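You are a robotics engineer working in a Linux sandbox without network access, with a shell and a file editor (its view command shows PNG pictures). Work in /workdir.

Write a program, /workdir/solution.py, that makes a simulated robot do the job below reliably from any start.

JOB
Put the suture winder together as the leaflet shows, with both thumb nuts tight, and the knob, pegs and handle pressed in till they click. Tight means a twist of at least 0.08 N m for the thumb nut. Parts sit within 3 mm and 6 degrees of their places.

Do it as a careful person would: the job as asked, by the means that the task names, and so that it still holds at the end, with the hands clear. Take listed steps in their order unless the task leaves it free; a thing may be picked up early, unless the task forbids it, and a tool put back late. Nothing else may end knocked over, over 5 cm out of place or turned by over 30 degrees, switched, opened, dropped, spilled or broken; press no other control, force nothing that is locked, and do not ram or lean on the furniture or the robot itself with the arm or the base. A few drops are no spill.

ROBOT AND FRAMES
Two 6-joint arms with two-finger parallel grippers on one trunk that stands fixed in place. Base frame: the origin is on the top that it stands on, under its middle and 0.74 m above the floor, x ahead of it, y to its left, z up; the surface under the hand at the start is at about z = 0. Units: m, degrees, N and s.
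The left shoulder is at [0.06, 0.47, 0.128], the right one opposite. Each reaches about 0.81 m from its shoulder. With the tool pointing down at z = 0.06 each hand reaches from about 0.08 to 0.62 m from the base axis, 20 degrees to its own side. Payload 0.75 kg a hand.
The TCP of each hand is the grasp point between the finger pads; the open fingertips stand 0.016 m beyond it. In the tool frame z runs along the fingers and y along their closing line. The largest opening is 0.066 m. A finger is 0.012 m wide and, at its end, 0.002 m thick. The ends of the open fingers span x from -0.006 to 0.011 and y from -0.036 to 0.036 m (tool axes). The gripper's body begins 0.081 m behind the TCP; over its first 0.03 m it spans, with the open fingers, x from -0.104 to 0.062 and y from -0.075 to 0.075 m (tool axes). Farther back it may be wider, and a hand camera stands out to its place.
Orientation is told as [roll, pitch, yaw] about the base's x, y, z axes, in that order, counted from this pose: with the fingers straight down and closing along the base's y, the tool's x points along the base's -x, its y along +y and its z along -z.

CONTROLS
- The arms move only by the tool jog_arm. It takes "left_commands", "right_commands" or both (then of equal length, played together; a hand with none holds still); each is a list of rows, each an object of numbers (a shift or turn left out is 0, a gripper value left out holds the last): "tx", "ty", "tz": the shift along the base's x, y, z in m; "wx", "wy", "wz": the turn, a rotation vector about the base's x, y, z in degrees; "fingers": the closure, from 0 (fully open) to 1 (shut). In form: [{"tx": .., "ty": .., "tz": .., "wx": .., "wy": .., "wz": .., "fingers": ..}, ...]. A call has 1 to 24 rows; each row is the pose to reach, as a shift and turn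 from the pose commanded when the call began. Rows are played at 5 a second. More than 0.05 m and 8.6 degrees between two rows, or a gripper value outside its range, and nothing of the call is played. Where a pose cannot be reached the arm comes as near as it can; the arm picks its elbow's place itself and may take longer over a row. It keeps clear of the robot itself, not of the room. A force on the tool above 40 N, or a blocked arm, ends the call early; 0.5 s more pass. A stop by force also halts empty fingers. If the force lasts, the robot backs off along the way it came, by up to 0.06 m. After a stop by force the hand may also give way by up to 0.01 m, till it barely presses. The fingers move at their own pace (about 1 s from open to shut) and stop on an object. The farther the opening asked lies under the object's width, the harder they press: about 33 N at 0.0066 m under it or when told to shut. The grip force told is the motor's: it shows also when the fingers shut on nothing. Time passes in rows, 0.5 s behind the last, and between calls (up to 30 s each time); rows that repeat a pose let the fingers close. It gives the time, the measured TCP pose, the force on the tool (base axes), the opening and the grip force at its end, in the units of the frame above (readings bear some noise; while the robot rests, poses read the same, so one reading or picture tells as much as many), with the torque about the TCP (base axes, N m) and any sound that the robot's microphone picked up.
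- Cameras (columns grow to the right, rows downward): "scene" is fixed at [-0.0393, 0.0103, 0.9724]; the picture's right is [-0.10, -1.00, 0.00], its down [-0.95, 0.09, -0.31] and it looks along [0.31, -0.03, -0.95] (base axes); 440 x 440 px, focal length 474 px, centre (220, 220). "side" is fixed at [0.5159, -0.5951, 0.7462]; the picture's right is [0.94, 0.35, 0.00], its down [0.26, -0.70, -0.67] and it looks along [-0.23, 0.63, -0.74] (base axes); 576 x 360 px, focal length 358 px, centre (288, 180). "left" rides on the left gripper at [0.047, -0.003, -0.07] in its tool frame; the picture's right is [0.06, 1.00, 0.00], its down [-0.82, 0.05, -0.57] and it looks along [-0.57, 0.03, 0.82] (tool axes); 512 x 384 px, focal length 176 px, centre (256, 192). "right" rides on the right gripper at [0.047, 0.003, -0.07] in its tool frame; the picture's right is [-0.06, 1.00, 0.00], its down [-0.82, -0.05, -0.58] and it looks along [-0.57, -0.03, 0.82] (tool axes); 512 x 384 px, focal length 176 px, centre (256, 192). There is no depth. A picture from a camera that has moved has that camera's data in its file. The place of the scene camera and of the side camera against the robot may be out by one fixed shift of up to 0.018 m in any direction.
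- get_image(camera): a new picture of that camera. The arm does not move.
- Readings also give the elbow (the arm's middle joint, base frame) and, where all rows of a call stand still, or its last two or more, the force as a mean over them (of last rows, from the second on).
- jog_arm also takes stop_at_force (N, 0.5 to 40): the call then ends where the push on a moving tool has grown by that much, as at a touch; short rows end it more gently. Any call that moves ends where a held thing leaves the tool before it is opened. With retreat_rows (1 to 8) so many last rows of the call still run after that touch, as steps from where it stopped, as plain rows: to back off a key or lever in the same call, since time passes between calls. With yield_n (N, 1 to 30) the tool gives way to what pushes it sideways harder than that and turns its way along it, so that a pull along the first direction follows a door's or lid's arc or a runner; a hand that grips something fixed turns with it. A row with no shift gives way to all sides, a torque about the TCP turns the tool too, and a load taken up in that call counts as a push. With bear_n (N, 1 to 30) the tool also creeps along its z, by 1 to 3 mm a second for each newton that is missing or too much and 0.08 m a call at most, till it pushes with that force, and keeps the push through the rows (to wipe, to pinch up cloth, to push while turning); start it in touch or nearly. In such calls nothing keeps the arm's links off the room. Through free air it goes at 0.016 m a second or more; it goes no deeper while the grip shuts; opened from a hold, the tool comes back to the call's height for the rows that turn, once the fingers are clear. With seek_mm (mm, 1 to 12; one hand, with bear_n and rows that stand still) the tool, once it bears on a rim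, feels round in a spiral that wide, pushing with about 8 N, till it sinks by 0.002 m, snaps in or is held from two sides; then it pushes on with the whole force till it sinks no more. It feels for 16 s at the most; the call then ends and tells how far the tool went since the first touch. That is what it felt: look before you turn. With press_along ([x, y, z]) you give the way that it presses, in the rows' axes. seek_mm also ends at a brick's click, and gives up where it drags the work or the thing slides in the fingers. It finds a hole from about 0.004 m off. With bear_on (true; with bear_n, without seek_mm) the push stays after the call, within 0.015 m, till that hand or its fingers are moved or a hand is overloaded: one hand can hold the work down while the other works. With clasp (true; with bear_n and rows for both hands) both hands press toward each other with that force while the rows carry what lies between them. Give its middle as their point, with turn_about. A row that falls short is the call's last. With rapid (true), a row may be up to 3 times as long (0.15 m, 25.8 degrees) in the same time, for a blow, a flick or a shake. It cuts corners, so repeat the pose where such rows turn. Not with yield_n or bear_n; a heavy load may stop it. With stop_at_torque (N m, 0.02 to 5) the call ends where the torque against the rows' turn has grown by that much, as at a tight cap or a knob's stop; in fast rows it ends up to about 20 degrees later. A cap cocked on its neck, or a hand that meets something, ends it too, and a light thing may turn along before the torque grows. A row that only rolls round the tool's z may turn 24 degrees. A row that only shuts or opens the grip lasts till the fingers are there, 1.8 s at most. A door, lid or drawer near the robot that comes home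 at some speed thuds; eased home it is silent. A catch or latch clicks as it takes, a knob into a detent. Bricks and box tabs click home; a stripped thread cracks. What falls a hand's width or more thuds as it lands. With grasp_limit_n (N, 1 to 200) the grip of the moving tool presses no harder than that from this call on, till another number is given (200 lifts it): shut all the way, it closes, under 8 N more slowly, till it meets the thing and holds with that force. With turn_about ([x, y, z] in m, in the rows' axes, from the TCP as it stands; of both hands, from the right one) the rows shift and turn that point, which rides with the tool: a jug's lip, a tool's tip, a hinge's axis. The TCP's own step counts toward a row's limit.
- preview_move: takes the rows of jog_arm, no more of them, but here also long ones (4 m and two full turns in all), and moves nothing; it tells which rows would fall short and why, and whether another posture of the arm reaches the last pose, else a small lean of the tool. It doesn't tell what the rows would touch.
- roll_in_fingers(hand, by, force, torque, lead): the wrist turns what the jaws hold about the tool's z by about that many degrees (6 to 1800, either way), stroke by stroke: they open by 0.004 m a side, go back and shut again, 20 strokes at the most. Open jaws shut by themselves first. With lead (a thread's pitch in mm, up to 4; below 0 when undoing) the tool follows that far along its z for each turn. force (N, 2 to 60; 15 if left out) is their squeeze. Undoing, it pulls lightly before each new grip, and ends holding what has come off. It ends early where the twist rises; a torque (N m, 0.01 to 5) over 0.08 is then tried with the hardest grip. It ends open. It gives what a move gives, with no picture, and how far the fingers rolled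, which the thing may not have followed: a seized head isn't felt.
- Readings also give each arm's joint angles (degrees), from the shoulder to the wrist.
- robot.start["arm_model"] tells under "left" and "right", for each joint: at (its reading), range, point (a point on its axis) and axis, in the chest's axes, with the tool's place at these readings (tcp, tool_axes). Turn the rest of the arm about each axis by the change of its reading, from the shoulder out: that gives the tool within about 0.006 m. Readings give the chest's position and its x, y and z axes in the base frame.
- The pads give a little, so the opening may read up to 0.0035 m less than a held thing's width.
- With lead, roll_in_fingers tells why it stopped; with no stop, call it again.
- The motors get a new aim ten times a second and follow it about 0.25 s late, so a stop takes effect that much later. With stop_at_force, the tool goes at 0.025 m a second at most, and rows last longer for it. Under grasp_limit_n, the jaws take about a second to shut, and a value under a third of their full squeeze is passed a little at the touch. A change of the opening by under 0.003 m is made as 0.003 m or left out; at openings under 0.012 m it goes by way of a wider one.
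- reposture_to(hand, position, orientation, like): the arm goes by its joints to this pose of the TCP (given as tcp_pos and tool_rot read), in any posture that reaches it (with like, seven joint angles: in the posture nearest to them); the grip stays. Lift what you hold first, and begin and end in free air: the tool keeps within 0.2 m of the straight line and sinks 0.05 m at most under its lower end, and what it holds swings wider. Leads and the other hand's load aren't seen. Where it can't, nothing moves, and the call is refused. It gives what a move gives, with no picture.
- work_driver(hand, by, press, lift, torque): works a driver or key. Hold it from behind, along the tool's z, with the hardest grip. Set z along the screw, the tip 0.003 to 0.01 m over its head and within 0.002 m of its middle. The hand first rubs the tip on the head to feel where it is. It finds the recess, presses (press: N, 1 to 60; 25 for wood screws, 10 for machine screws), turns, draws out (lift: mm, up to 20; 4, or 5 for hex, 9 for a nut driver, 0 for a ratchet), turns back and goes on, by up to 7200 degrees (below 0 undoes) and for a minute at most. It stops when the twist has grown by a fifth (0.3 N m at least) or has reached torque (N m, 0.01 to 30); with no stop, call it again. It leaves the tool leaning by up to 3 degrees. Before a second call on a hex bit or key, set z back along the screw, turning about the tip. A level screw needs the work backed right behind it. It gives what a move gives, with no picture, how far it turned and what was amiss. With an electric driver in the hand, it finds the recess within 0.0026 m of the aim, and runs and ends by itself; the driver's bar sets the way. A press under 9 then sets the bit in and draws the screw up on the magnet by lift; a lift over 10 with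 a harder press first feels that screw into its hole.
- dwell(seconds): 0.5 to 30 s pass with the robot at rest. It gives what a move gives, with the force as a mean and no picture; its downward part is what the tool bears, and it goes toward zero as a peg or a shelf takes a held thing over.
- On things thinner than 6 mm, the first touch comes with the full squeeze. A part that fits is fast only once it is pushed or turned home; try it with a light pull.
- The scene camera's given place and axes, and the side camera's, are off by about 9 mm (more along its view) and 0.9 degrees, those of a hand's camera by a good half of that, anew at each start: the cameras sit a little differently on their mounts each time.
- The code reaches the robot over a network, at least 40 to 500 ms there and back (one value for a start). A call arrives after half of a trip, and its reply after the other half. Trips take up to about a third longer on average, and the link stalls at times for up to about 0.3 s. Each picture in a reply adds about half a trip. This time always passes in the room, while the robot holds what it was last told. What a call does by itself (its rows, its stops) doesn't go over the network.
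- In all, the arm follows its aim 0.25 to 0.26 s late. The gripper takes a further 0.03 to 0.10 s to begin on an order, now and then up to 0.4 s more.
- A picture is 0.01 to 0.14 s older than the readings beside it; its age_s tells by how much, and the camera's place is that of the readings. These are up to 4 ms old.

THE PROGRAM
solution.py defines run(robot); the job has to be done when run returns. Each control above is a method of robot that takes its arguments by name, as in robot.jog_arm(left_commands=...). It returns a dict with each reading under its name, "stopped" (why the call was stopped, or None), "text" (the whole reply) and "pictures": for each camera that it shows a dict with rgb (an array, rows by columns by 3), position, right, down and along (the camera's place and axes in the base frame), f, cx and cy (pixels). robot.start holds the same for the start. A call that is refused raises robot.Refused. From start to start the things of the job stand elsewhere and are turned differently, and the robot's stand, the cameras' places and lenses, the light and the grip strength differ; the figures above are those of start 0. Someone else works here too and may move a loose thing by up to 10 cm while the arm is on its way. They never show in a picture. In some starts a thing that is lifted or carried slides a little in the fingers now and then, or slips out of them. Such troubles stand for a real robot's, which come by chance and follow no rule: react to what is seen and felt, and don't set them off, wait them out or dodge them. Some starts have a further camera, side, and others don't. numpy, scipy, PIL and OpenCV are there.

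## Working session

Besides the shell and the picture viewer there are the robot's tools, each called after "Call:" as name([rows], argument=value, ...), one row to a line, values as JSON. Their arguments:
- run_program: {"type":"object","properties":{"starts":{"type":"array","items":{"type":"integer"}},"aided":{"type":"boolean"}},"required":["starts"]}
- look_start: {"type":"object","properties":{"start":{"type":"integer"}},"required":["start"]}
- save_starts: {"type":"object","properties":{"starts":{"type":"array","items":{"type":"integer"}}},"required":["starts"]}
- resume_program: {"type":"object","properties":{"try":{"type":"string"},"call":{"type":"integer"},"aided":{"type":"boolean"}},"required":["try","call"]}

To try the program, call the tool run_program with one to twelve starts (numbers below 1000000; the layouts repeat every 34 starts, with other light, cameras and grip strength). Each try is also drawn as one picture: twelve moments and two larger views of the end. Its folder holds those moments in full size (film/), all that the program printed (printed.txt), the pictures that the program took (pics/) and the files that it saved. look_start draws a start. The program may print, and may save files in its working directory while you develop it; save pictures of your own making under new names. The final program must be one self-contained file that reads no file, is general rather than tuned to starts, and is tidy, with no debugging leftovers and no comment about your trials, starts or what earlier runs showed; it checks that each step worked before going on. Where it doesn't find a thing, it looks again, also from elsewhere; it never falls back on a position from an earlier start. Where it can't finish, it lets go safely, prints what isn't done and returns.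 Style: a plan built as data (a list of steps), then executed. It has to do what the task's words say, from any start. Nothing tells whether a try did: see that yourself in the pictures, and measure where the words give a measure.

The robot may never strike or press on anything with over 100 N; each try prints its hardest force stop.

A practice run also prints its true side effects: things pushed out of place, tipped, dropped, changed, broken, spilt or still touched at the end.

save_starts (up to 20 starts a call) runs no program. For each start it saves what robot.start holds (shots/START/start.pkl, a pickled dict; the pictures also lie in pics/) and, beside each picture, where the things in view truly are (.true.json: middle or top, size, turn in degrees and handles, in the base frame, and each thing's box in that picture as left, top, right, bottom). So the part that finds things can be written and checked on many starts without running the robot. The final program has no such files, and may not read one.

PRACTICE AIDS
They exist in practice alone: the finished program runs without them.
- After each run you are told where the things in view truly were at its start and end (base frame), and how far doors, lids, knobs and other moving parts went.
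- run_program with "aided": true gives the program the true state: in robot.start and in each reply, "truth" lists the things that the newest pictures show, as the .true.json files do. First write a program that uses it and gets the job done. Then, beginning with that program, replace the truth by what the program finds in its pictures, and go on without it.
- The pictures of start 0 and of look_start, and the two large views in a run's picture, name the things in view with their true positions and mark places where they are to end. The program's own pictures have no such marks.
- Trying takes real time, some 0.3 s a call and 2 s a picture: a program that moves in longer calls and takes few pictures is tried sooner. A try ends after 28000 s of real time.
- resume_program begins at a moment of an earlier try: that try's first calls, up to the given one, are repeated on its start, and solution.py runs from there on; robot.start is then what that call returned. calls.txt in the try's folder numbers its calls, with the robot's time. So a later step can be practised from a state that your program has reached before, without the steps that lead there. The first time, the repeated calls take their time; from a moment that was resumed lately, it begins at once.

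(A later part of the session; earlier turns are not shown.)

```bash
cd /workdir; cat src/i_grip.py src/k_plan.py; sed -n 1,215p src/j_skill.py
```

```text
# ---------------------------------------------------------------- choosing how to hold a part

@dataclass(eq=False)
class Grip:
    """A part's pose in the tool's axes, and its width between the fingers."""
    hold: np.ndarray
    width: float


def grips(height, width, slants, depth=None, step=360):
    """Grips over a part's diameter, with its axis slanted against the fingers.

    The middles of the fingertips stand at `height` on the axis, or beside it so that they reach `depth` past it.
    """
    found = []
    for slant in sorted({sign * slant * DEG for slant in slants for sign in (-1, 1)}):
        beside = 0 if depth is None else np.sign(slant) * (depth - 5 * abs(np.cos(slant)))
        hold = pose(FINGERTIP, ry(slant) @ TOOL_DOWN) @ at_mm(-beside, 0, -height)
        found += [Grip(hold @ spin, width * MM) for spin in spins(step)]
    return found


def end_grips(length, depth):
    """Grips from end to end of a part, with the fingertips `depth` past its axis."""
    return [Grip(at_mm(3, 0, 16 - depth, rx(side * 90 * DEG)) @ at_mm(0, 0, -length / 2), length * MM)
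            for side in (-1, 1)]


# Grips for fitting a part, and further ones that only do for moving it to where it can be taken anew.
GRIPS = {
    "reel": end_grips(21, -27),
    "axle": grips(61.5, 24, (40, 50, 60, 70), depth=3) + grips(63.5, 24, (80, 90), depth=3),
    "knob": grips(8.5, 24, (40, 50, 60, 70, 85), depth=4.5),
    "roller": grips(4, 24, (0, 15)) + grips(5.5, 24, (30, 45)),
    "winding wheel": grips(18, 26, (0, 15, 30), step=20),
    "crank wheel": grips(18, 26, (0, 15, 30), step=20),
    "nut": grips(4.5, 22, (0, 15, 30, 45)),
    "peg": grips(18, 7, (0, 15), depth=5) + grips(24, 7, (30, 45), depth=5) + grips(36, 7, (45, 55), depth=2.5),
    "handle": grips(26, 16, (45, 52, 60, 85), depth=5.5),
}
SPARE_GRIPS = {
    "reel": end_grips(21, -34),
    "axle": grips(61, 24, (0, 20, 105, 120, 135), depth=2.5) + grips(40, 7.8, (60, 75, 90, 105, 120), depth=2.5),
    "knob": grips(8.5, 24, (0, 20, 100, 120, 140, 160, 180), depth=3) + end_grips(18, 1),
    "roller": grips(10, 24, range(0, 181, 20), depth=5) + end_grips(20, -5),
    "winding wheel": grips(21, 26, (20, 45), depth=2, step=20),
    "crank wheel": grips(21, 26, (20, 45), depth=2, step=20),
    "nut": grips(6, 22, range(0, 181, 20), depth=4) + end_grips(12, -4),
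    "peg": [grip for height in (12, 31, 50) for grip in grips(height, 7, range(50, 131, 20), depth=2.3)],
    "handle": grips(28, 16, range(45, 136, 15), depth=3) + end_grips(44, 3.5),
}
NUT_MIDDLE = np.array([0, 0, 11]) * MM
SCREWING = {tilt: Grip(pose(NUT_MIDDLE, ry(tilt * DEG) @ TOOL_DOWN) @ at_mm(0, 0, -7.5), 22 * MM)
            for tilt in range(-16, 17, 4)}
TURNS = {kind: spins({"winding wheel": 180, "crank wheel": 360}.get(kind, 10)) for kind in GRIPS}


def strain(postures, tools):
    """How awkward postures are: the tool far from upright, or joints near their limits."""
    near = np.exp(-np.minimum(postures - LOWEST, HIGHEST - postures).clip(0) / (10 * DEG)) @ [1, 1, 2, 1, 1, 0.5]
    return np.arccos(-tools[..., 2, 2].clip(-1, 1)) ** 2 + near + 0.1 * abs(postures[..., 3])


@dataclass(eq=False)
class Stance:
    """An arm's way to hold a part at a site; `away` leads from there to where the hand hovers."""
    arm: Arm
    grip: Grip
    tool: np.ndarray
    away: np.ndarray
    opening: float
    cost: float

    def hover(self):
        return backward(self.arm.hand, shifted(self.tool, self.away))


NO_STANCE = Stance(None, None, None, None, 0.0, np.inf)


class Site:
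    """Where a part is to be taken or left, with the obstacles for each arm that may do it.

    The open fingers need `slack` on each side. `away` leads to where the hand hovers: a shift, or a distance back
    along the fingers.
    """

    def __init__(self, kind, frame, obstacles, slack, away):
        self.kind, self.frame, self.obstacles, self.slack, self.away = kind, frame, obstacles, slack, away
        self.choices, self.best = functools.cache(self.choices), functools.cache(self.best)

    def raised(self, height):
        return Site(self.kind, shifted(self.frame, height * EZ), self.obstacles, self.slack, self.away)

    def choices(self, arm, grip):
        """Tool poses, ways out, postures and costs for each turn round the part's axis, whatever is in the way."""
        tools = self.frame @ TURNS[self.kind] @ inverse(grip.hold)
        aways = -self.away * tools[:, :3, 2] if np.isscalar(self.away) else np.tile(self.away, (len(tools), 1))
        postures = backward(arm.hand, shifted(tools[:, None], aways[:, None] * np.c_[[0, 0.3, 0.65, 1]]))
        usable = (leeway(postures).min(1) > 2 * DEG) & (abs(np.diff(postures, axis=1)).max((1, 2)) < 0.6)
        return tools, aways, postures, np.where(usable, strain(postures, tools[:, None]).mean(1), np.inf)

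    def bound(self, arm, grip):
        return self.choices(arm, grip)[3].min()

    def best(self, arm, grip):
        tools, aways, postures, costs = self.choices(arm, grip)
        opening = min(grip.width + 2 * self.slack, FULL_OPENING)
        balls, obstacles, best = hand_balls(opening), self.obstacles[arm], NO_STANCE
        for k in np.argsort(costs):
            if costs[k] + 0.1 >= best.cost:
                break
            middles, radii = arm_balls(arm.hand, postures[k], balls)
            fingers = radii < 0.011
            far = obstacles.gaps(middles[:, ~fingers], radii[~fingers]).min()
            if far < 3 * MM:
                continue
            shut = carry(tools[k], hand_balls(grip.width)[fingers[:len(balls)], :3])
            near = obstacles.gaps(np.stack([shut, *middles[:2, fingers]]), radii[fingers]).min()
            cost = costs[k] + 1.5 * np.exp(-near / (2 * MM)) + 3 * np.exp(-far / (5 * MM))
            if near > 0.3 * MM and cost < best.cost:
                best = Stance(arm, grip, tools[k], aways[k], opening, cost)
        return best

    def stances(self, grips):
        """The best stance for each arm and grip that has one, the cheapest first."""
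        found = (self.best(arm, grip) for arm in self.obstacles for grip in grips)
        return sorted((stance for stance in found if stance is not NO_STANCE), key=lambda stance: stance.cost)

    def match(self, stances, worst=np.inf):
        """The easiest carry between here and one of some stances elsewhere: its cost, and its stances here and there."""
        best = (np.inf, None, None)
        for there in stances:
            choice = (there.arm, there.grip)
            if there.cost < worst and there.arm in self.obstacles and there.cost + self.bound(*choice) < worst:
                if there.cost + self.best(*choice).cost < worst:
                    worst = there.cost + self.best(*choice).cost
                    best = (worst, self.best(*choice), there)
        return best


# ---------------------------------------------------------------- the plan

# The leaflet's steps in order: what is done, to which part, and how.
PLAN = (
    ("mount", "reel", {}),
    ("mount", "axle", {}),
    ("mount", "knob", {"clicks": True, "backed": "axle"}),
    ("mount", "roller", {}),
    ("mount", "winding wheel", {}),
    ("mount", "crank wheel", {}),
    ("mount", "first nut", {}),
    ("tighten", "first nut", {}),
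    ("mount", "second nut", {}),
    ("tighten", "second nut", {}),
    ("mount", "handle", {"clicks": True}),
    ("mount", "first peg", {"clicks": True}),
    ("mount", "second peg", {"clicks": True}),
)


def let_go(fitter):
    """Sets down whatever is still held and takes both hands clear."""
    for arm in fitter.arms:
        try:
            if arm.held:
                fitter.put_down(arm.held)
            fitter.world.park(arm)
        except Trouble as trouble:
            print(f"The {arm.hand} hand isn't clear: {trouble}.")


def run(robot):
    fitter, to_do = Fitter(World(robot)), list(PLAN)
    try:
        fitter.eyes.look_round()
        while to_do:
            action, name, options = to_do[0]
            getattr(fitter, action)(name, **options)
            print(f"Done: {action} the {name}.")
            to_do.pop(0)
    except Trouble as trouble:
        print(f"Giving up: {trouble}.")
        print("Not done: " + ", ".join(f"{action} the {name}" for action, name, _ in to_do) + ".")
    let_go(fitter)


# ---------------------------------------------------------------- taking and leaving parts

HOVER, ROOMY, TIGHT_SPOT = 0.012, (7 * MM, 0.045), (4 * MM, 0.024)
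AT_REST = spread_of((1, 1, 0.3), (0.3, 0.3, 1.5))
IN_FINGERS = spread_of((0.7, 0.1, 0.7), (0.3, 2, 0.5))
REVERSIBLE = ("roller", "nut", "peg")


def nearest_turn(kind, frame, wanted):
    """Of the poses in which the part looks as at frame, the one that is turned least against `wanted`."""
    relative = frame[:3, :3].T @ wanted[:3, :3]
    angle = np.arctan2(relative[1, 0] - relative[0, 1], relative[0, 0] + relative[1, 1])
    step = 2 * np.pi / len(TURNS[kind]) if len(TURNS[kind]) < 3 else 1e-6
    return frame @ pose(rotation=rz(step * np.round(angle / step)))


class Hands:
    def __init__(self, world):
        self.world, self.things, self.arms, self.eyes = world, world.things, list(world.arms.values()), Eyes(world)

    def site(self, thing, frame, slack, away):
        obstacles = {arm: self.world.obstacles(arm, [thing], PARKED[arm.partner.hand]) for arm in self.arms}
        return Site(thing.kind, frame, obstacles, slack, away)

    def glance(self, arm):
        """Takes a picture and checks how the part lies in the fingers; gives the landmarks seen in place too."""
        shot, landmarks = self.eyes.glance(arm)
        if arm.held:
            found = self.world.track(shot, arm.held, IN_FINGERS)
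            log("   in hand", self.world.shares, difference(arm.held.local, self.planned) / U6, [t.name for t in landmarks])
        return shot, landmarks

    def reach(self, thing, stance, frame=None):
        """Brings the open fingers from where they hover to round a part, looking twice on the way."""
        arm, grip = stance.arm, stance.grip
        for share in (0.35, 0):
            shot, landmarks = self.glance(arm)
            found = self.world.track(shot, thing, AT_REST)
            log("   reach", self.world.shares, [t.name for t in landmarks])
            if not arm.partner.held and LOOKS[thing.kind].twin < 360 and self.world.turn_round(shot, thing):
                raise Trouble(f"the {thing.name} lies the other way round")
            if not found and not (thing.kind == "peg" and thing.parent in landmarks) and not (frame and landmarks):
                raise Trouble(f"the {thing.name} isn't where it was seen")
            tool = nearest_turn(thing.kind, frame() if frame else thing.frame(), stance.tool @ grip.hold) @ inverse(grip.hold)
            arm.slide(shifted(tool, share * stance.away), 0.01, 0.002 if share == 0 else np.inf)

    def close(self, thing, stance):
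        arm = stance.arm
        arm.set_fingers(0)
        log("   closed", arm.opening / MM, arm.reply[arm.hand + "_finger_force"])
        if not -4 * MM < arm.opening - stance.grip.width < 1.5 * MM:
            raise Trouble(f"the fingers didn't shut squarely on the {thing.name}")

    def hold(self, thing, stance):
        """Shuts the fingers on a part, which goes with the hand from then on."""
        arm, grip = stance.arm, stance.grip
        self.close(thing, stance)
        local = inverse(arm.frame()) @ nearest_turn(thing.kind, thing.frame(), arm.frame() @ grip.hold)
        hold = shifted(grip.hold, (local[:3, 3] - grip.hold[:3, 3]) * [1, 0, 1])
        thing.put(arm, arm.frame() @ hold, spread_of((1, 0.3, 1), (1.5, 3, 1.5)))
        arm.held, arm.held_width = thing, grip.width
        self.planned = grip.hold  # dev

    def take(self, thing, stance):
        self.world.bring(stance.arm, stance.hover(), stance.opening)
        self.reach(thing, stance)
        self.hold(thing, stance)

    def pick_up(self, thing, stance):
        nest = thing.parent
        self.take(thing, stance)
        stance.arm.slide(shifted(stance.arm.frame(), 0.035 * EZ), 0.008)
        if nest:
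            nest.loosen(0.2 * ON_TABLE)
        self.glance(stance.arm)

    def stance_at(self, site, thing):
        """How the arm that holds a part can bring it to a site, as it now lies in the fingers."""
        arm = thing.parent
        if arm not in site.obstacles:
            return NO_STANCE
        return site.best(arm, Grip(thing.local, arm.held_width))

    def tool_for(self, thing, frame):
        return nearest_turn(thing.kind, frame, thing.frame()) @ inverse(thing.local)

    def back_off(self, arm):
        """Opens the fingers a little and draws them back."""
        if arm.held:
            arm.release()
        arm.set_fingers(min(arm.opening + 9 * MM, FULL_OPENING))
        tool = arm.frame()
        ways = [shifted(tool, length * way) for length in (0.04, 0.025) for way in (-tool[:3, 2], EZ)]
        arm.slide(next((goal for goal in ways if leeway(backward(arm.hand, goal)) > 0), ways[-1]), 0.01)

    def perches(self, thing):
        """Sites on free parts of the table where a part can be left and taken anew."""
        points = np.vstack([other.points()[::7, :2] for other in self.world.known() if other is not thing])
        feet = np.array(list(SHOULDERS.values()))[:, :2]
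        rim = ConvexHull(np.vstack([points, feet])).equations
        spots = np.mgrid[-0.2:0.6:0.015, -0.4:0.4:0.015].reshape(2, -1).T
        room = np.min([cKDTree(points).query(spots)[0], norm_of(spots) - 0.06, cdist(spots, feet).min(1) - 0.12,
                       -(spots @ rim[:, :2].T + rim[:, 2]).max(1) + 0.03], 0) - thing.shape.radius
        merit = np.where(room > 0.012, room.clip(0, 0.07) - 0.2 * cdist(spots, feet).max(1), -np.inf)
        lies = resting(thing.kind)
        lies = shifted(lies, -carry(lies, thing.shape.middle) * [1, 1, 0])
        obstacles = self.site(thing, lies, *ROOMY).obstacles
        for _ in range(10):
            if np.isinf(merit.max()):
                return
            spot = spots[merit.argmax()]
            merit[norm_of(spots - spot) < 0.08] = -np.inf
            for spin in spins(30 if lies[2, 2] < 0.5 else 60 if thing.kind in KEY_HOLES else 360):
                yield Site(thing.kind, pose((*spot, 0)) @ spin @ lies, obstacles, 6 * MM, 0.04 * EZ)

    def put_down(self, thing, target=None):
        """Leaves the held part on the table, if need be so that it can be taken to a target from there."""
        cost, stance, perches = np.inf, None, list(self.perches(thing))
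        lasts = target.stances(GRIPS[thing.kind]) if target else []
        for gap in (0.0025, 0.006, 0.012):
            for perch in perches if stance is None else ():
                there = self.stance_at(perch.raised(gap), thing)
                if there.cost < cost:
                    total = there.cost + (min(perch.match(lasts, cost - there.cost)[0], 50) if lasts else 0)
                    if total < cost:
                        cost, stance, frame, drop = total, there, perch.frame, gap - 0.0045
        log("   put down", cost)
        if stance is None:
            raise Trouble(f"there is no place to put the {thing.name} down")
        arm = stance.arm
        self.world.bring(arm, stance.hover())
        self.glance(arm)
        tool = self.tool_for(thing, frame)
        arm.slide(shifted(tool, (drop + 0.01) * EZ), 0.01)
        arm.slide(shifted(tool, drop * EZ), 0.004, learn=False)
        frame = nearest_turn(thing.kind, frame, thing.frame())
        self.back_off(arm)
        thing.put(None, frame, ON_TABLE)
        thing.ends_known = True

    def first_stance(self, thing, target):
        """How to take a part for a target, and whether it must be left on the table and taken anew on the way."""
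        frames = [thing.frame()]
        if thing.kind in REVERSIBLE and frames[0][2, 2] < 0.5:
            frames.append(frames[0] @ pose(2 * thing.shape.middle, rx(np.pi)))
        best, lasts = (np.inf, None, False, None), target.stances(GRIPS[thing.kind])
        onward = functools.cache(lambda: sorted(((perch.match(lasts)[0] + 2.5, perch) for perch in self.perches(thing)),
                                                key=lambda entry: entry[0]))
        for (handicap, room), frame in itertools.product(((0, ROOMY), (1.5, TIGHT_SPOT)), frames):
            source = self.site(thing, frame, *room)
            cost, first, _ = source.match(lasts, best[0] - handicap)
            if first:
                best = (cost + handicap, first, False, frame)
            if best[0] > handicap + 3.5:
                firsts = source.stances(GRIPS[thing.kind] + SPARE_GRIPS[thing.kind] * bool(handicap))
                for further, perch in onward():
                    cost, _, first = perch.match(firsts, best[0] - handicap - further if further < np.inf else 0)
                    if first:
                        best = (cost + handicap + further, first, True, frame)
        cost, first, detour, frame = best
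        log("   plan", cost, first and first.arm.hand, "detour" * detour)
        if first is None:
            raise Trouble(f"no hand can take the {thing.name} where it lies")
        if frame is not frames[0]:
            thing.put(thing.parent, frame, AT_REST)
        return first, detour

    def fetch(self, thing, target):
        """Takes a part and gives the stance in which it comes to the target."""
        for _ in range(4):
            detour = False
            if not isinstance(thing.parent, Arm):
                first, detour = self.first_stance(thing, target)
                self.pick_up(thing, first)
            last = self.stance_at(target, thing)
            if not detour and last.cost < 12:
                return last
            self.put_down(thing, target)
            self.eyes.locate(thing)
        raise Trouble(f"no hand can bring the {thing.name} to its place")


# ---------------------------------------------------------------- fitting parts

@dataclass(frozen=True, eq=False)
class Seat:
    """Where a part belongs, in the axes of the thing that takes it; its way there from the first touch; and how
    much of that way is left when it has slid as far as it goes without force."""
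    host: str
    frame: np.ndarray
    stroke: np.ndarray
    left: float


def seat(host, place, stroke, left=0.0, rotation=np.eye(3)):
    return Seat(host, at_mm(*place, rotation), np.array(stroke) * MM, left * MM)


SEATS = {
    "reel": seat("base", (CHEEKS[0] - 10.5, CHEEKS[1], 60), (0, 0, -65), 1, ry(90 * DEG)),
    "axle": seat("base", (CHEEKS[0] - CHEEK_FACE + 53, *CHEEKS[1:]), (53, 0, 0), 0, ry(-90 * DEG)),
    "knob": seat("base", (CHEEKS[0] + CHEEK_FACE + 0.9, *CHEEKS[1:]), (-15, 0, 0), 2.5, ry(90 * DEG)),
    "roller": seat("base", (*POST, 52), (0, 0, -26), 1),
    "winding wheel": seat("base", (*STUDS[0], 18), (0, 0, -39.7), 1),
    "crank wheel": seat("base", (*STUDS[1], 18), (0, 0, -39.7), 1),
    "first nut": seat("base", (*STUDS[0], 46.7), (0, 0, -11), 6),
    "second nut": seat("base", (*STUDS[1], 46.7), (0, 0, -11), 6),
    "handle": seat("crank wheel", (HANDLE_CIRCLE, 0, 3), (0, 0, -10), 4.5),
    "first peg": seat("winding wheel", (PEG_CIRCLE, 0, 3), (0, 0, -10), 4.5),
    "second peg": seat("winding wheel", (-PEG_CIRCLE, 0, 3), (0, 0, -10), 4.5),
}
TRIES = 7
PITCH, TIGHT = 1 * MM, 0.125
```

```bash
cd /workdir; sed -n 215,540p src/j_skill.py
```

```text
PITCH, TIGHT = 1 * MM, 0.125


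class Fitter(Hands):
    def home(self, thing):
        """A part's place and its stroke, in the robot's axes."""
        host = self.things[SEATS[thing.name].host].frame()
        return host @ SEATS[thing.name].frame, host[:3, :3] @ SEATS[thing.name].stroke

    def home_site(self, thing):
        frame, stroke = self.home(thing)
        return self.site(thing, frame, 2.5 * MM, -stroke - HOVER * unit(stroke))

    def progress(self, thing):
        """How far a part is short of its place along the stroke, and how far its leading end is off to the side."""
        frame, stroke = self.home(thing)
        off = frame[:3, 3] - thing.frame()[:3, 3]
        short = off @ unit(stroke)
        return short, norm(off - short * unit(stroke))

    def engaged(self, thing):
        (frame, stroke), (short, aside) = self.home(thing), self.progress(thing)
        lean = angle_between(frame[:3, 2], thing.frame()[:3, 2])
        aside /= 2 if isinstance(thing.parent, Arm) else 1
        return -0.006 < short < norm(stroke) - 0.002 and aside < 0.0045 and min(lean, np.pi - lean) < 12 * DEG

    def seated(self, thing):
        frame, seat = self.home(thing)[0], SEATS[thing.name]
        twist = norm(difference(nearest_turn(thing.kind, frame, thing.frame()), thing.frame())[3:])
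        log("   seated?", np.array(self.progress(thing)) / MM, twist / DEG)
        return (self.engaged(thing) and self.progress(thing)[0] < seat.left + 0.0045
                and (thing.kind not in KEY_HOLES or twist < 5 * DEG))

    def fix(self, thing):
        """Takes a part to be in its place for good."""
        frame = self.home(thing)[0]
        if thing.kind in KEY_HOLES:
            frame = pose(frame[:3, 3], rz(heading(thing.frame()[:3, 0])))
        thing.put(self.things[SEATS[thing.name].host], frame, spread_of(0.3, (0.2, 0.2, 2)))

    def clicks(self):
        return sum(arm.clicks for arm in self.arms)

    def line_up(self, thing):
        arm, host = thing.parent, self.things[SEATS[thing.name].host]
        for gap in (0.007, 0.002):
            shot, landmarks = self.glance(arm)
            if host.name != "base":
                landmarks += [self.world.track(shot, host, spread_of(0.1, (0.05, 0.05, 2))) and self.things["base"]]
            if self.things["base"] not in landmarks and "base" in self.eyes.moved(shot):
                raise Trouble("the base isn't where it was seen")
            frame, stroke = self.home(thing)
            arm.slide(shifted(self.tool_for(thing, frame), -stroke - gap * unit(stroke)), 0.005,
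                      0.0015 if gap < 0.005 else np.inf)

    def feed(self, thing, last_tool):
        """Slides the held part along its stroke as far as it goes without force; False if it sticks before."""
        arm, way, left = thing.parent, unit(self.home(thing)[1]), SEATS[thing.name].left
        short, heard, stalls, steer = self.progress(thing)[0], self.clicks(), 0, np.zeros(3)
        while short > left - 0.002 and self.clicks() == heard:
            goal = max(short - 0.005, left - 0.004) - (0, 0.002, 0.001, 0.003)[stalls]
            arm.slide(shifted(last_tool, steer - goal * way), 0.0025, learn=False)
            before, short = short, self.progress(thing)[0]
            state(self, thing, "   feed")
            stalls = 0 if before - short > 0.25 * (before - goal) else stalls + 1
            if stalls and short < left + 0.003 and (stalls > 1 or arm.force[2] > 9):
                return True
            if stalls > 3:
                return False
            astray = (last_tool @ thing.local - thing.frame())[:3, 3]
            steer = (0.7 * steer + 0.6 * (astray - way * (astray @ way))).clip(-0.002, 0.002)
        return True

    def seek(self, thing, force):
        """Lets the hand feel round for the hole and push on."""
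        arm = thing.parent
        reply = arm.act("jog_arm", bear_n=force, seek_mm=4, press_along=unit(self.home(thing)[1]).tolist(),
                        **{arm.hand + "_commands": [{"tx": 0}] * 2})
        said(reply); state(self, thing, "   seek")  # dev

    def slide_in(self, thing):
        arm, way, heard = thing.parent, unit(self.home(thing)[1]), self.clicks()
        last_tool = shifted(arm.frame(), self.progress(thing)[0] * way)
        if not self.engaged(thing):
            self.line_up(thing)
            last_tool = self.tool_for(thing, self.home(thing)[0])
        for _ in range(2):
            if self.feed(thing, last_tool):
                return
            self.seek(thing, 8)
            self.glance(arm)
            if self.clicks() > heard:
                return
            if not self.engaged(thing):
                break
            last_tool = shifted(arm.frame(), self.progress(thing)[0] * way)
            if SEATS[thing.name].host == "base":
                last_tool = self.tool_for(thing, self.home(thing)[0])
        if not (self.engaged(thing) and self.feed(thing, last_tool)):
            raise Trouble(f"the {thing.name} sticks")

    def press(self, thing, backer=None):
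        """Pushes the held part ever harder, against the backing hand if there is one, till it clicks."""
        way, point, heard = unit(self.home(thing)[1]), thing.middle(), self.clicks()
        pushes = {thing.parent: way, backer: -way} if backer else {thing.parent: way}
        tools, short = {arm: arm.frame() for arm in pushes}, self.progress(thing)[0]
        for force in range(4, 45, 4):
            gone = {thing.parent: min(short - self.progress(thing)[0], 0.008) + 0.0015, backer: 0.0005}
            goals = {arm: arm.leaning(shifted(tools[arm], gone[arm] * push), push) + arm.give(force * push, point)
                     for arm, push in pushes.items()}
            stopped = jog_together({arm: np.linspace(arm.aim, goal, 4)[[1, 2, 3, 3]] for arm, goal in goals.items()})
            state(self, thing, f"   press {force} {self.clicks()}")
            astray = self.progress(thing)[0] < -0.005 or self.progress(thing)[1] > 0.012
            if self.clicks() > heard or stopped or astray or max(norm(arm.force) for arm in pushes) > 36:
                break
        jog_together({arm: np.linspace(arm.aim, arm.eased(), 3)[1:] for arm in pushes})
        if self.clicks() == heard:
            raise Trouble(f"the {thing.name} doesn't click")

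    def square_up(self, thing):
        """Turns a wheel to stand as the leaflet shows it, by the part that has just been pressed into it."""
        arm, wheel = thing.parent, self.things[SEATS[thing.name].host]
        wanted = nearest_turn(wheel.kind, self.home(wheel)[0], wheel.frame())
        self.glance(arm)
        angle = wrap(heading(SEATS[thing.name].frame[:3, 3]) - heading(carry(inverse(wanted), thing.frame()[:3, 3])))
        log("   square up", angle / DEG)
        if abs(angle) > 1.5 * DEG:
            swings = wanted @ pose(rotation=rz(np.linspace(0, angle, 6)[1:])) @ inverse(wanted)
            arm.follow(backward(arm.hand, swings @ arm.frame()), 0.003, learn=False)
        wheel.put(wheel.parent, wanted, spread_of(0.3, (0.2, 0.2, 3)))

    def bracing(self, thing, backed):
        """The stance in which one hand backs a part, and the site at which the other presses the thing onto it."""
        heads = self.site(backed, backed.frame(), 4 * MM, 0.035).stances(GRIPS[backed.kind])
        source, options = self.site(thing, thing.frame(), *ROOMY), []
        for arm in self.arms:
            for back in [back for back in heads if back.arm is arm.partner][:5]:
                target = self.home_site(thing)
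                target.obstacles = {arm: self.world.obstacles(arm, [thing], backward(back.arm.hand, back.tool))}
                if lasts := target.stances(GRIPS[thing.kind]):
                    direct = self.stance_at(target, thing).cost if thing.parent in self.arms else source.match(lasts)[0]
                    options.append((back.cost + min(lasts[0].cost + 4, direct), back, target))
        cost, back, target = min(options, key=lambda option: option[0], default=(np.inf, None, None))
        log("   bracing", cost, back and back.arm.hand)
        if cost == np.inf:
            raise Trouble(f"the hands can't get at both ends of the {backed.name}")
        return back, target

    def grasp_engaged(self, thing, target):
        """Takes hold of a part that is already on its way in."""
        lasts = Site(thing.kind, target.frame, target.obstacles, 2.5 * MM, 0.0).stances(GRIPS[thing.kind])
        first = Site(thing.kind, thing.frame(), target.obstacles, 4 * MM, 0.03).match(lasts)[1]
        if first is None:
            raise Trouble(f"no hand can get at the {thing.name}")
        self.take(thing, first)

    def attempt(self, thing, clicks, backed):
        back, target = self.bracing(thing, backed) if backed else (None, self.home_site(thing))
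        if self.engaged(thing) and not isinstance(thing.parent, Arm):
            self.grasp_engaged(thing, target)
        else:
            stance = self.fetch(thing, target)
            self.world.bring(stance.arm, stance.hover())
        arm = thing.parent
        if back:
            self.world.travel(back.arm, back.hover(), back.opening)
            self.reach(backed, back, backed.frame)
            self.close(backed, back)
        heard = self.clicks()
        self.slide_in(thing)
        if clicks and self.clicks() == heard:
            self.press(thing, back and back.arm)
        if SEATS[thing.name].host in KEY_HOLES:
            self.square_up(thing)
        if thing.kind in KEY_HOLES:
            self.glance(arm)
            turned = nearest_turn(thing.kind, self.home(thing)[0], thing.frame())
            arm.slide(pose(thing.frame()[:3, 3], turned[:3, :3]) @ inverse(thing.local), learn=False)
        self.back_off(arm)
        if back:
            self.back_off(back.arm)
        return self.world.track(self.glance(arm)[0], thing, AT_REST)

    def recover(self, thing, clicked):
        """Gets the hands clear after a mishap; a part that is still held stays in the hand unless it has clicked."""
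        for arm in self.arms:
            if arm.held and clicked:
                self.back_off(arm)
            elif arm.held and self.progress(thing)[1] < 0.02:
                stroke = self.home(thing)[1]
                out = norm(stroke) + HOVER - self.progress(thing)[0]
                arm.slide(shifted(arm.frame(), -max(out, 0.002) * unit(stroke)), 0.005, learn=False)
            elif not arm.held and arm.frame()[2, 3] < 0.17:
                self.back_off(arm)

    def excuse(self, thing, trouble, clicked=False):
        """Tells of a mishap and gets clear of it."""
        print(f"Mishap with the {thing.name}: {trouble}.")
        try:
            self.recover(thing, clicked)
        except Trouble as further:
            print(f"And then: {further}.")

    def mount(self, name, clicks=False, backed=None):
        """Puts a part in its place, trying again after mishaps."""
        thing, heard, seen, mishaps = self.things[name], self.clicks(), False, 0
        for number in range(TRIES):
            try:
                if isinstance(thing.parent, Arm) and mishaps % 2 == 0:
                    self.put_down(thing)
                    self.eyes.locate(self.things["base"])
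                clicked = clicks and self.clicks() > heard
                if not clicked and SEATS[name].host in KEY_HOLES:
                    self.eyes.find_holes(self.things[SEATS[name].host])
                if not (seen or clicked or isinstance(thing.parent, Arm)):
                    frame, stroke = self.home(thing)
                    self.eyes.locate(thing, [shifted(frame, -share * stroke) for share in (0.1, 0.55)] * bool(number))
                if clicked or (not clicks and not isinstance(thing.parent, Arm) and self.seated(thing)):
                    return self.fix(thing)
                seen = self.attempt(thing, clicks, self.things.get(backed)) and self.seated(thing)
            except Trouble as trouble:
                self.excuse(thing, trouble, clicks and self.clicks() > heard)
                seen, mishaps = False, mishaps + 1
        raise Trouble(f"the {name} won't go into its place")

    def screwing(self, nut):
        """A stance over a nut, as upright as can be, and the span through which the last joint can turn there."""
        site, options = self.site(nut, nut.frame(), 5 * MM, 0.025), []
        rolls = np.linspace(LOWEST[5], HIGHEST[5], 85)[2:-2]
        for arm, (tilt, grip) in itertools.product(self.arms, SCREWING.items()):
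            if (stance := site.best(arm, grip)).cost < np.inf:
                posture = backward(arm.hand, stance.tool)
                balls = arm_balls(arm.hand, np.c_[np.tile(posture[:5], (len(rolls), 1)), rolls], BODY_BALLS)
                free = (site.obstacles[arm].gaps(*balls) > 6 * MM) & (abs(tilt * np.sin(rolls - posture[5])) < 4.5)
                span = max((list(run) for fits, run in itertools.groupby(range(len(rolls)), free.__getitem__) if fits),
                           key=len, default=[0])
                if len(span) > 6:
                    options.append((stance.cost + 16 / len(span) + abs(tilt) / 8, stance, *rolls[span][[0, -1]]))
        if not options:
            raise Trouble(f"no hand has room to turn the {nut.name}")
        cost, stance, first, last = min(options, key=lambda option: option[0])
        log("   screwing", cost, stance and stance.arm.hand, first / DEG, last / DEG, np.arccos(-stance.tool[2, 2]) / DEG)
        return stance, first, last

    def gauge(self, nut, arm):
        """Looks how high a nut is on its stud; if that can't be made out, takes it to be at the thread's start."""
        nut.put(self.things["base"], shifted(self.home(nut)[0], 0.003 * EZ), spread_of((0.3, 0.3, 4), 0.3))
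        seen = self.world.measure(self.glance(arm)[0], nut)
        log("   gauge", seen, self.progress(nut)[0] / MM, tru(self.world, nut.name))
        return self.progress(nut)[0] if seen else SEATS[nut.name].left

    def round_nut(self, nut, stance, height):
        """Centres the open fingers on a nut that is some way up its stud."""
        arm = stance.arm
        rotation = align(arm.frame()[:3, 2], stance.tool[:3, 2]) @ arm.frame()[:3, :3]
        middle = self.home(nut)[0][:3, 3] + (7.5 * MM + max(height, 0.001)) * EZ
        tool = pose(middle - rotation @ NUT_MIDDLE, rotation)
        if norm(difference(tool, arm.frame())[:3]) > 1.5 * MM:
            arm.slide(tool, 0.008, 1.5 * MM)

    def firm(self, arm):
        """Turns on by a few degrees; whether the twist holds at well over what is asked for."""
        twists = []
        for _ in range(5):
            arm.roll(2.5 * DEG)
            twists.append(arm.reply[arm.hand + "_ft_torque"][2])
            log("   firm", twists[-1], (arm.aim - arm.joints)[5] / DEG, arm.force, arm.opening / MM)
            if sum(twist > TIGHT for twist in twists) == 2:
                return True
        return False

    def spin_down(self, nut, stance, first, last):
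        """Turns a nut stroke by stroke; whether it gets tight by the time that it must be down."""
        arm = stance.arm
        height = self.gauge(nut, arm)
        while height > -0.002:
            arm.roll(first - arm.posture()[5])
            self.round_nut(nut, stance, height)
            self.close(nut, stance)
            tight = arm.roll(min(last, HIGHEST[5] - 20 * DEG) - first, stop_at_torque=0.08) and self.firm(arm)
            height -= PITCH * max(arm.posture()[5] - first, 0.3 * (last - first)) / (2 * np.pi)
            log("   stroke", height / MM, tight)
            arm.set_fingers(stance.opening)
            if tight and height > 0.0025:
                raise Trouble(f"the {nut.name} jams before it is down")
            if tight:
                return True
        return False

    def restart(self, nut, stance):
        """Lifts a nut that has slid past the start of the thread and lowers it till it catches."""
        arm = stance.arm
        height = self.gauge(nut, arm)
        self.round_nut(nut, stance, height)
        self.close(nut, stance)
        nut.put(arm, nut.frame(), IN_FINGERS)
        arm.held, arm.held_width = nut, stance.grip.width
        arm.slide(shifted(arm.frame(), (SEATS[nut.name].left + 0.002 - height) * EZ), 0.003, 0.0015, learn=False)
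        self.slide_in(nut)
        arm.release()
        arm.set_fingers(stance.opening)

    def screw(self, nut):
        stance, first, last = self.screwing(nut)
        arm = stance.arm
        self.world.bring(arm, stance.hover(), stance.opening)
        self.round_nut(nut, stance, self.gauge(nut, arm) + 0.014)
        for _ in range(3):
            if self.spin_down(nut, stance, first, last):
                return self.back_off(arm)
            self.restart(nut, stance)
        raise Trouble(f"the {nut.name} turns without getting tight")

    def tighten(self, name):
        """Screws a nut down till it is tight, trying again after mishaps."""
        nut = self.things[name]
        for number in range(4):
            try:
                if number:
                    self.eyes.locate(self.things["base"])
                    self.mount(name)
                self.screw(nut)
                return self.fix(nut)
            except Trouble as trouble:
                self.excuse(nut, trouble)
        raise Trouble(f"the {name} won't get tight")
```

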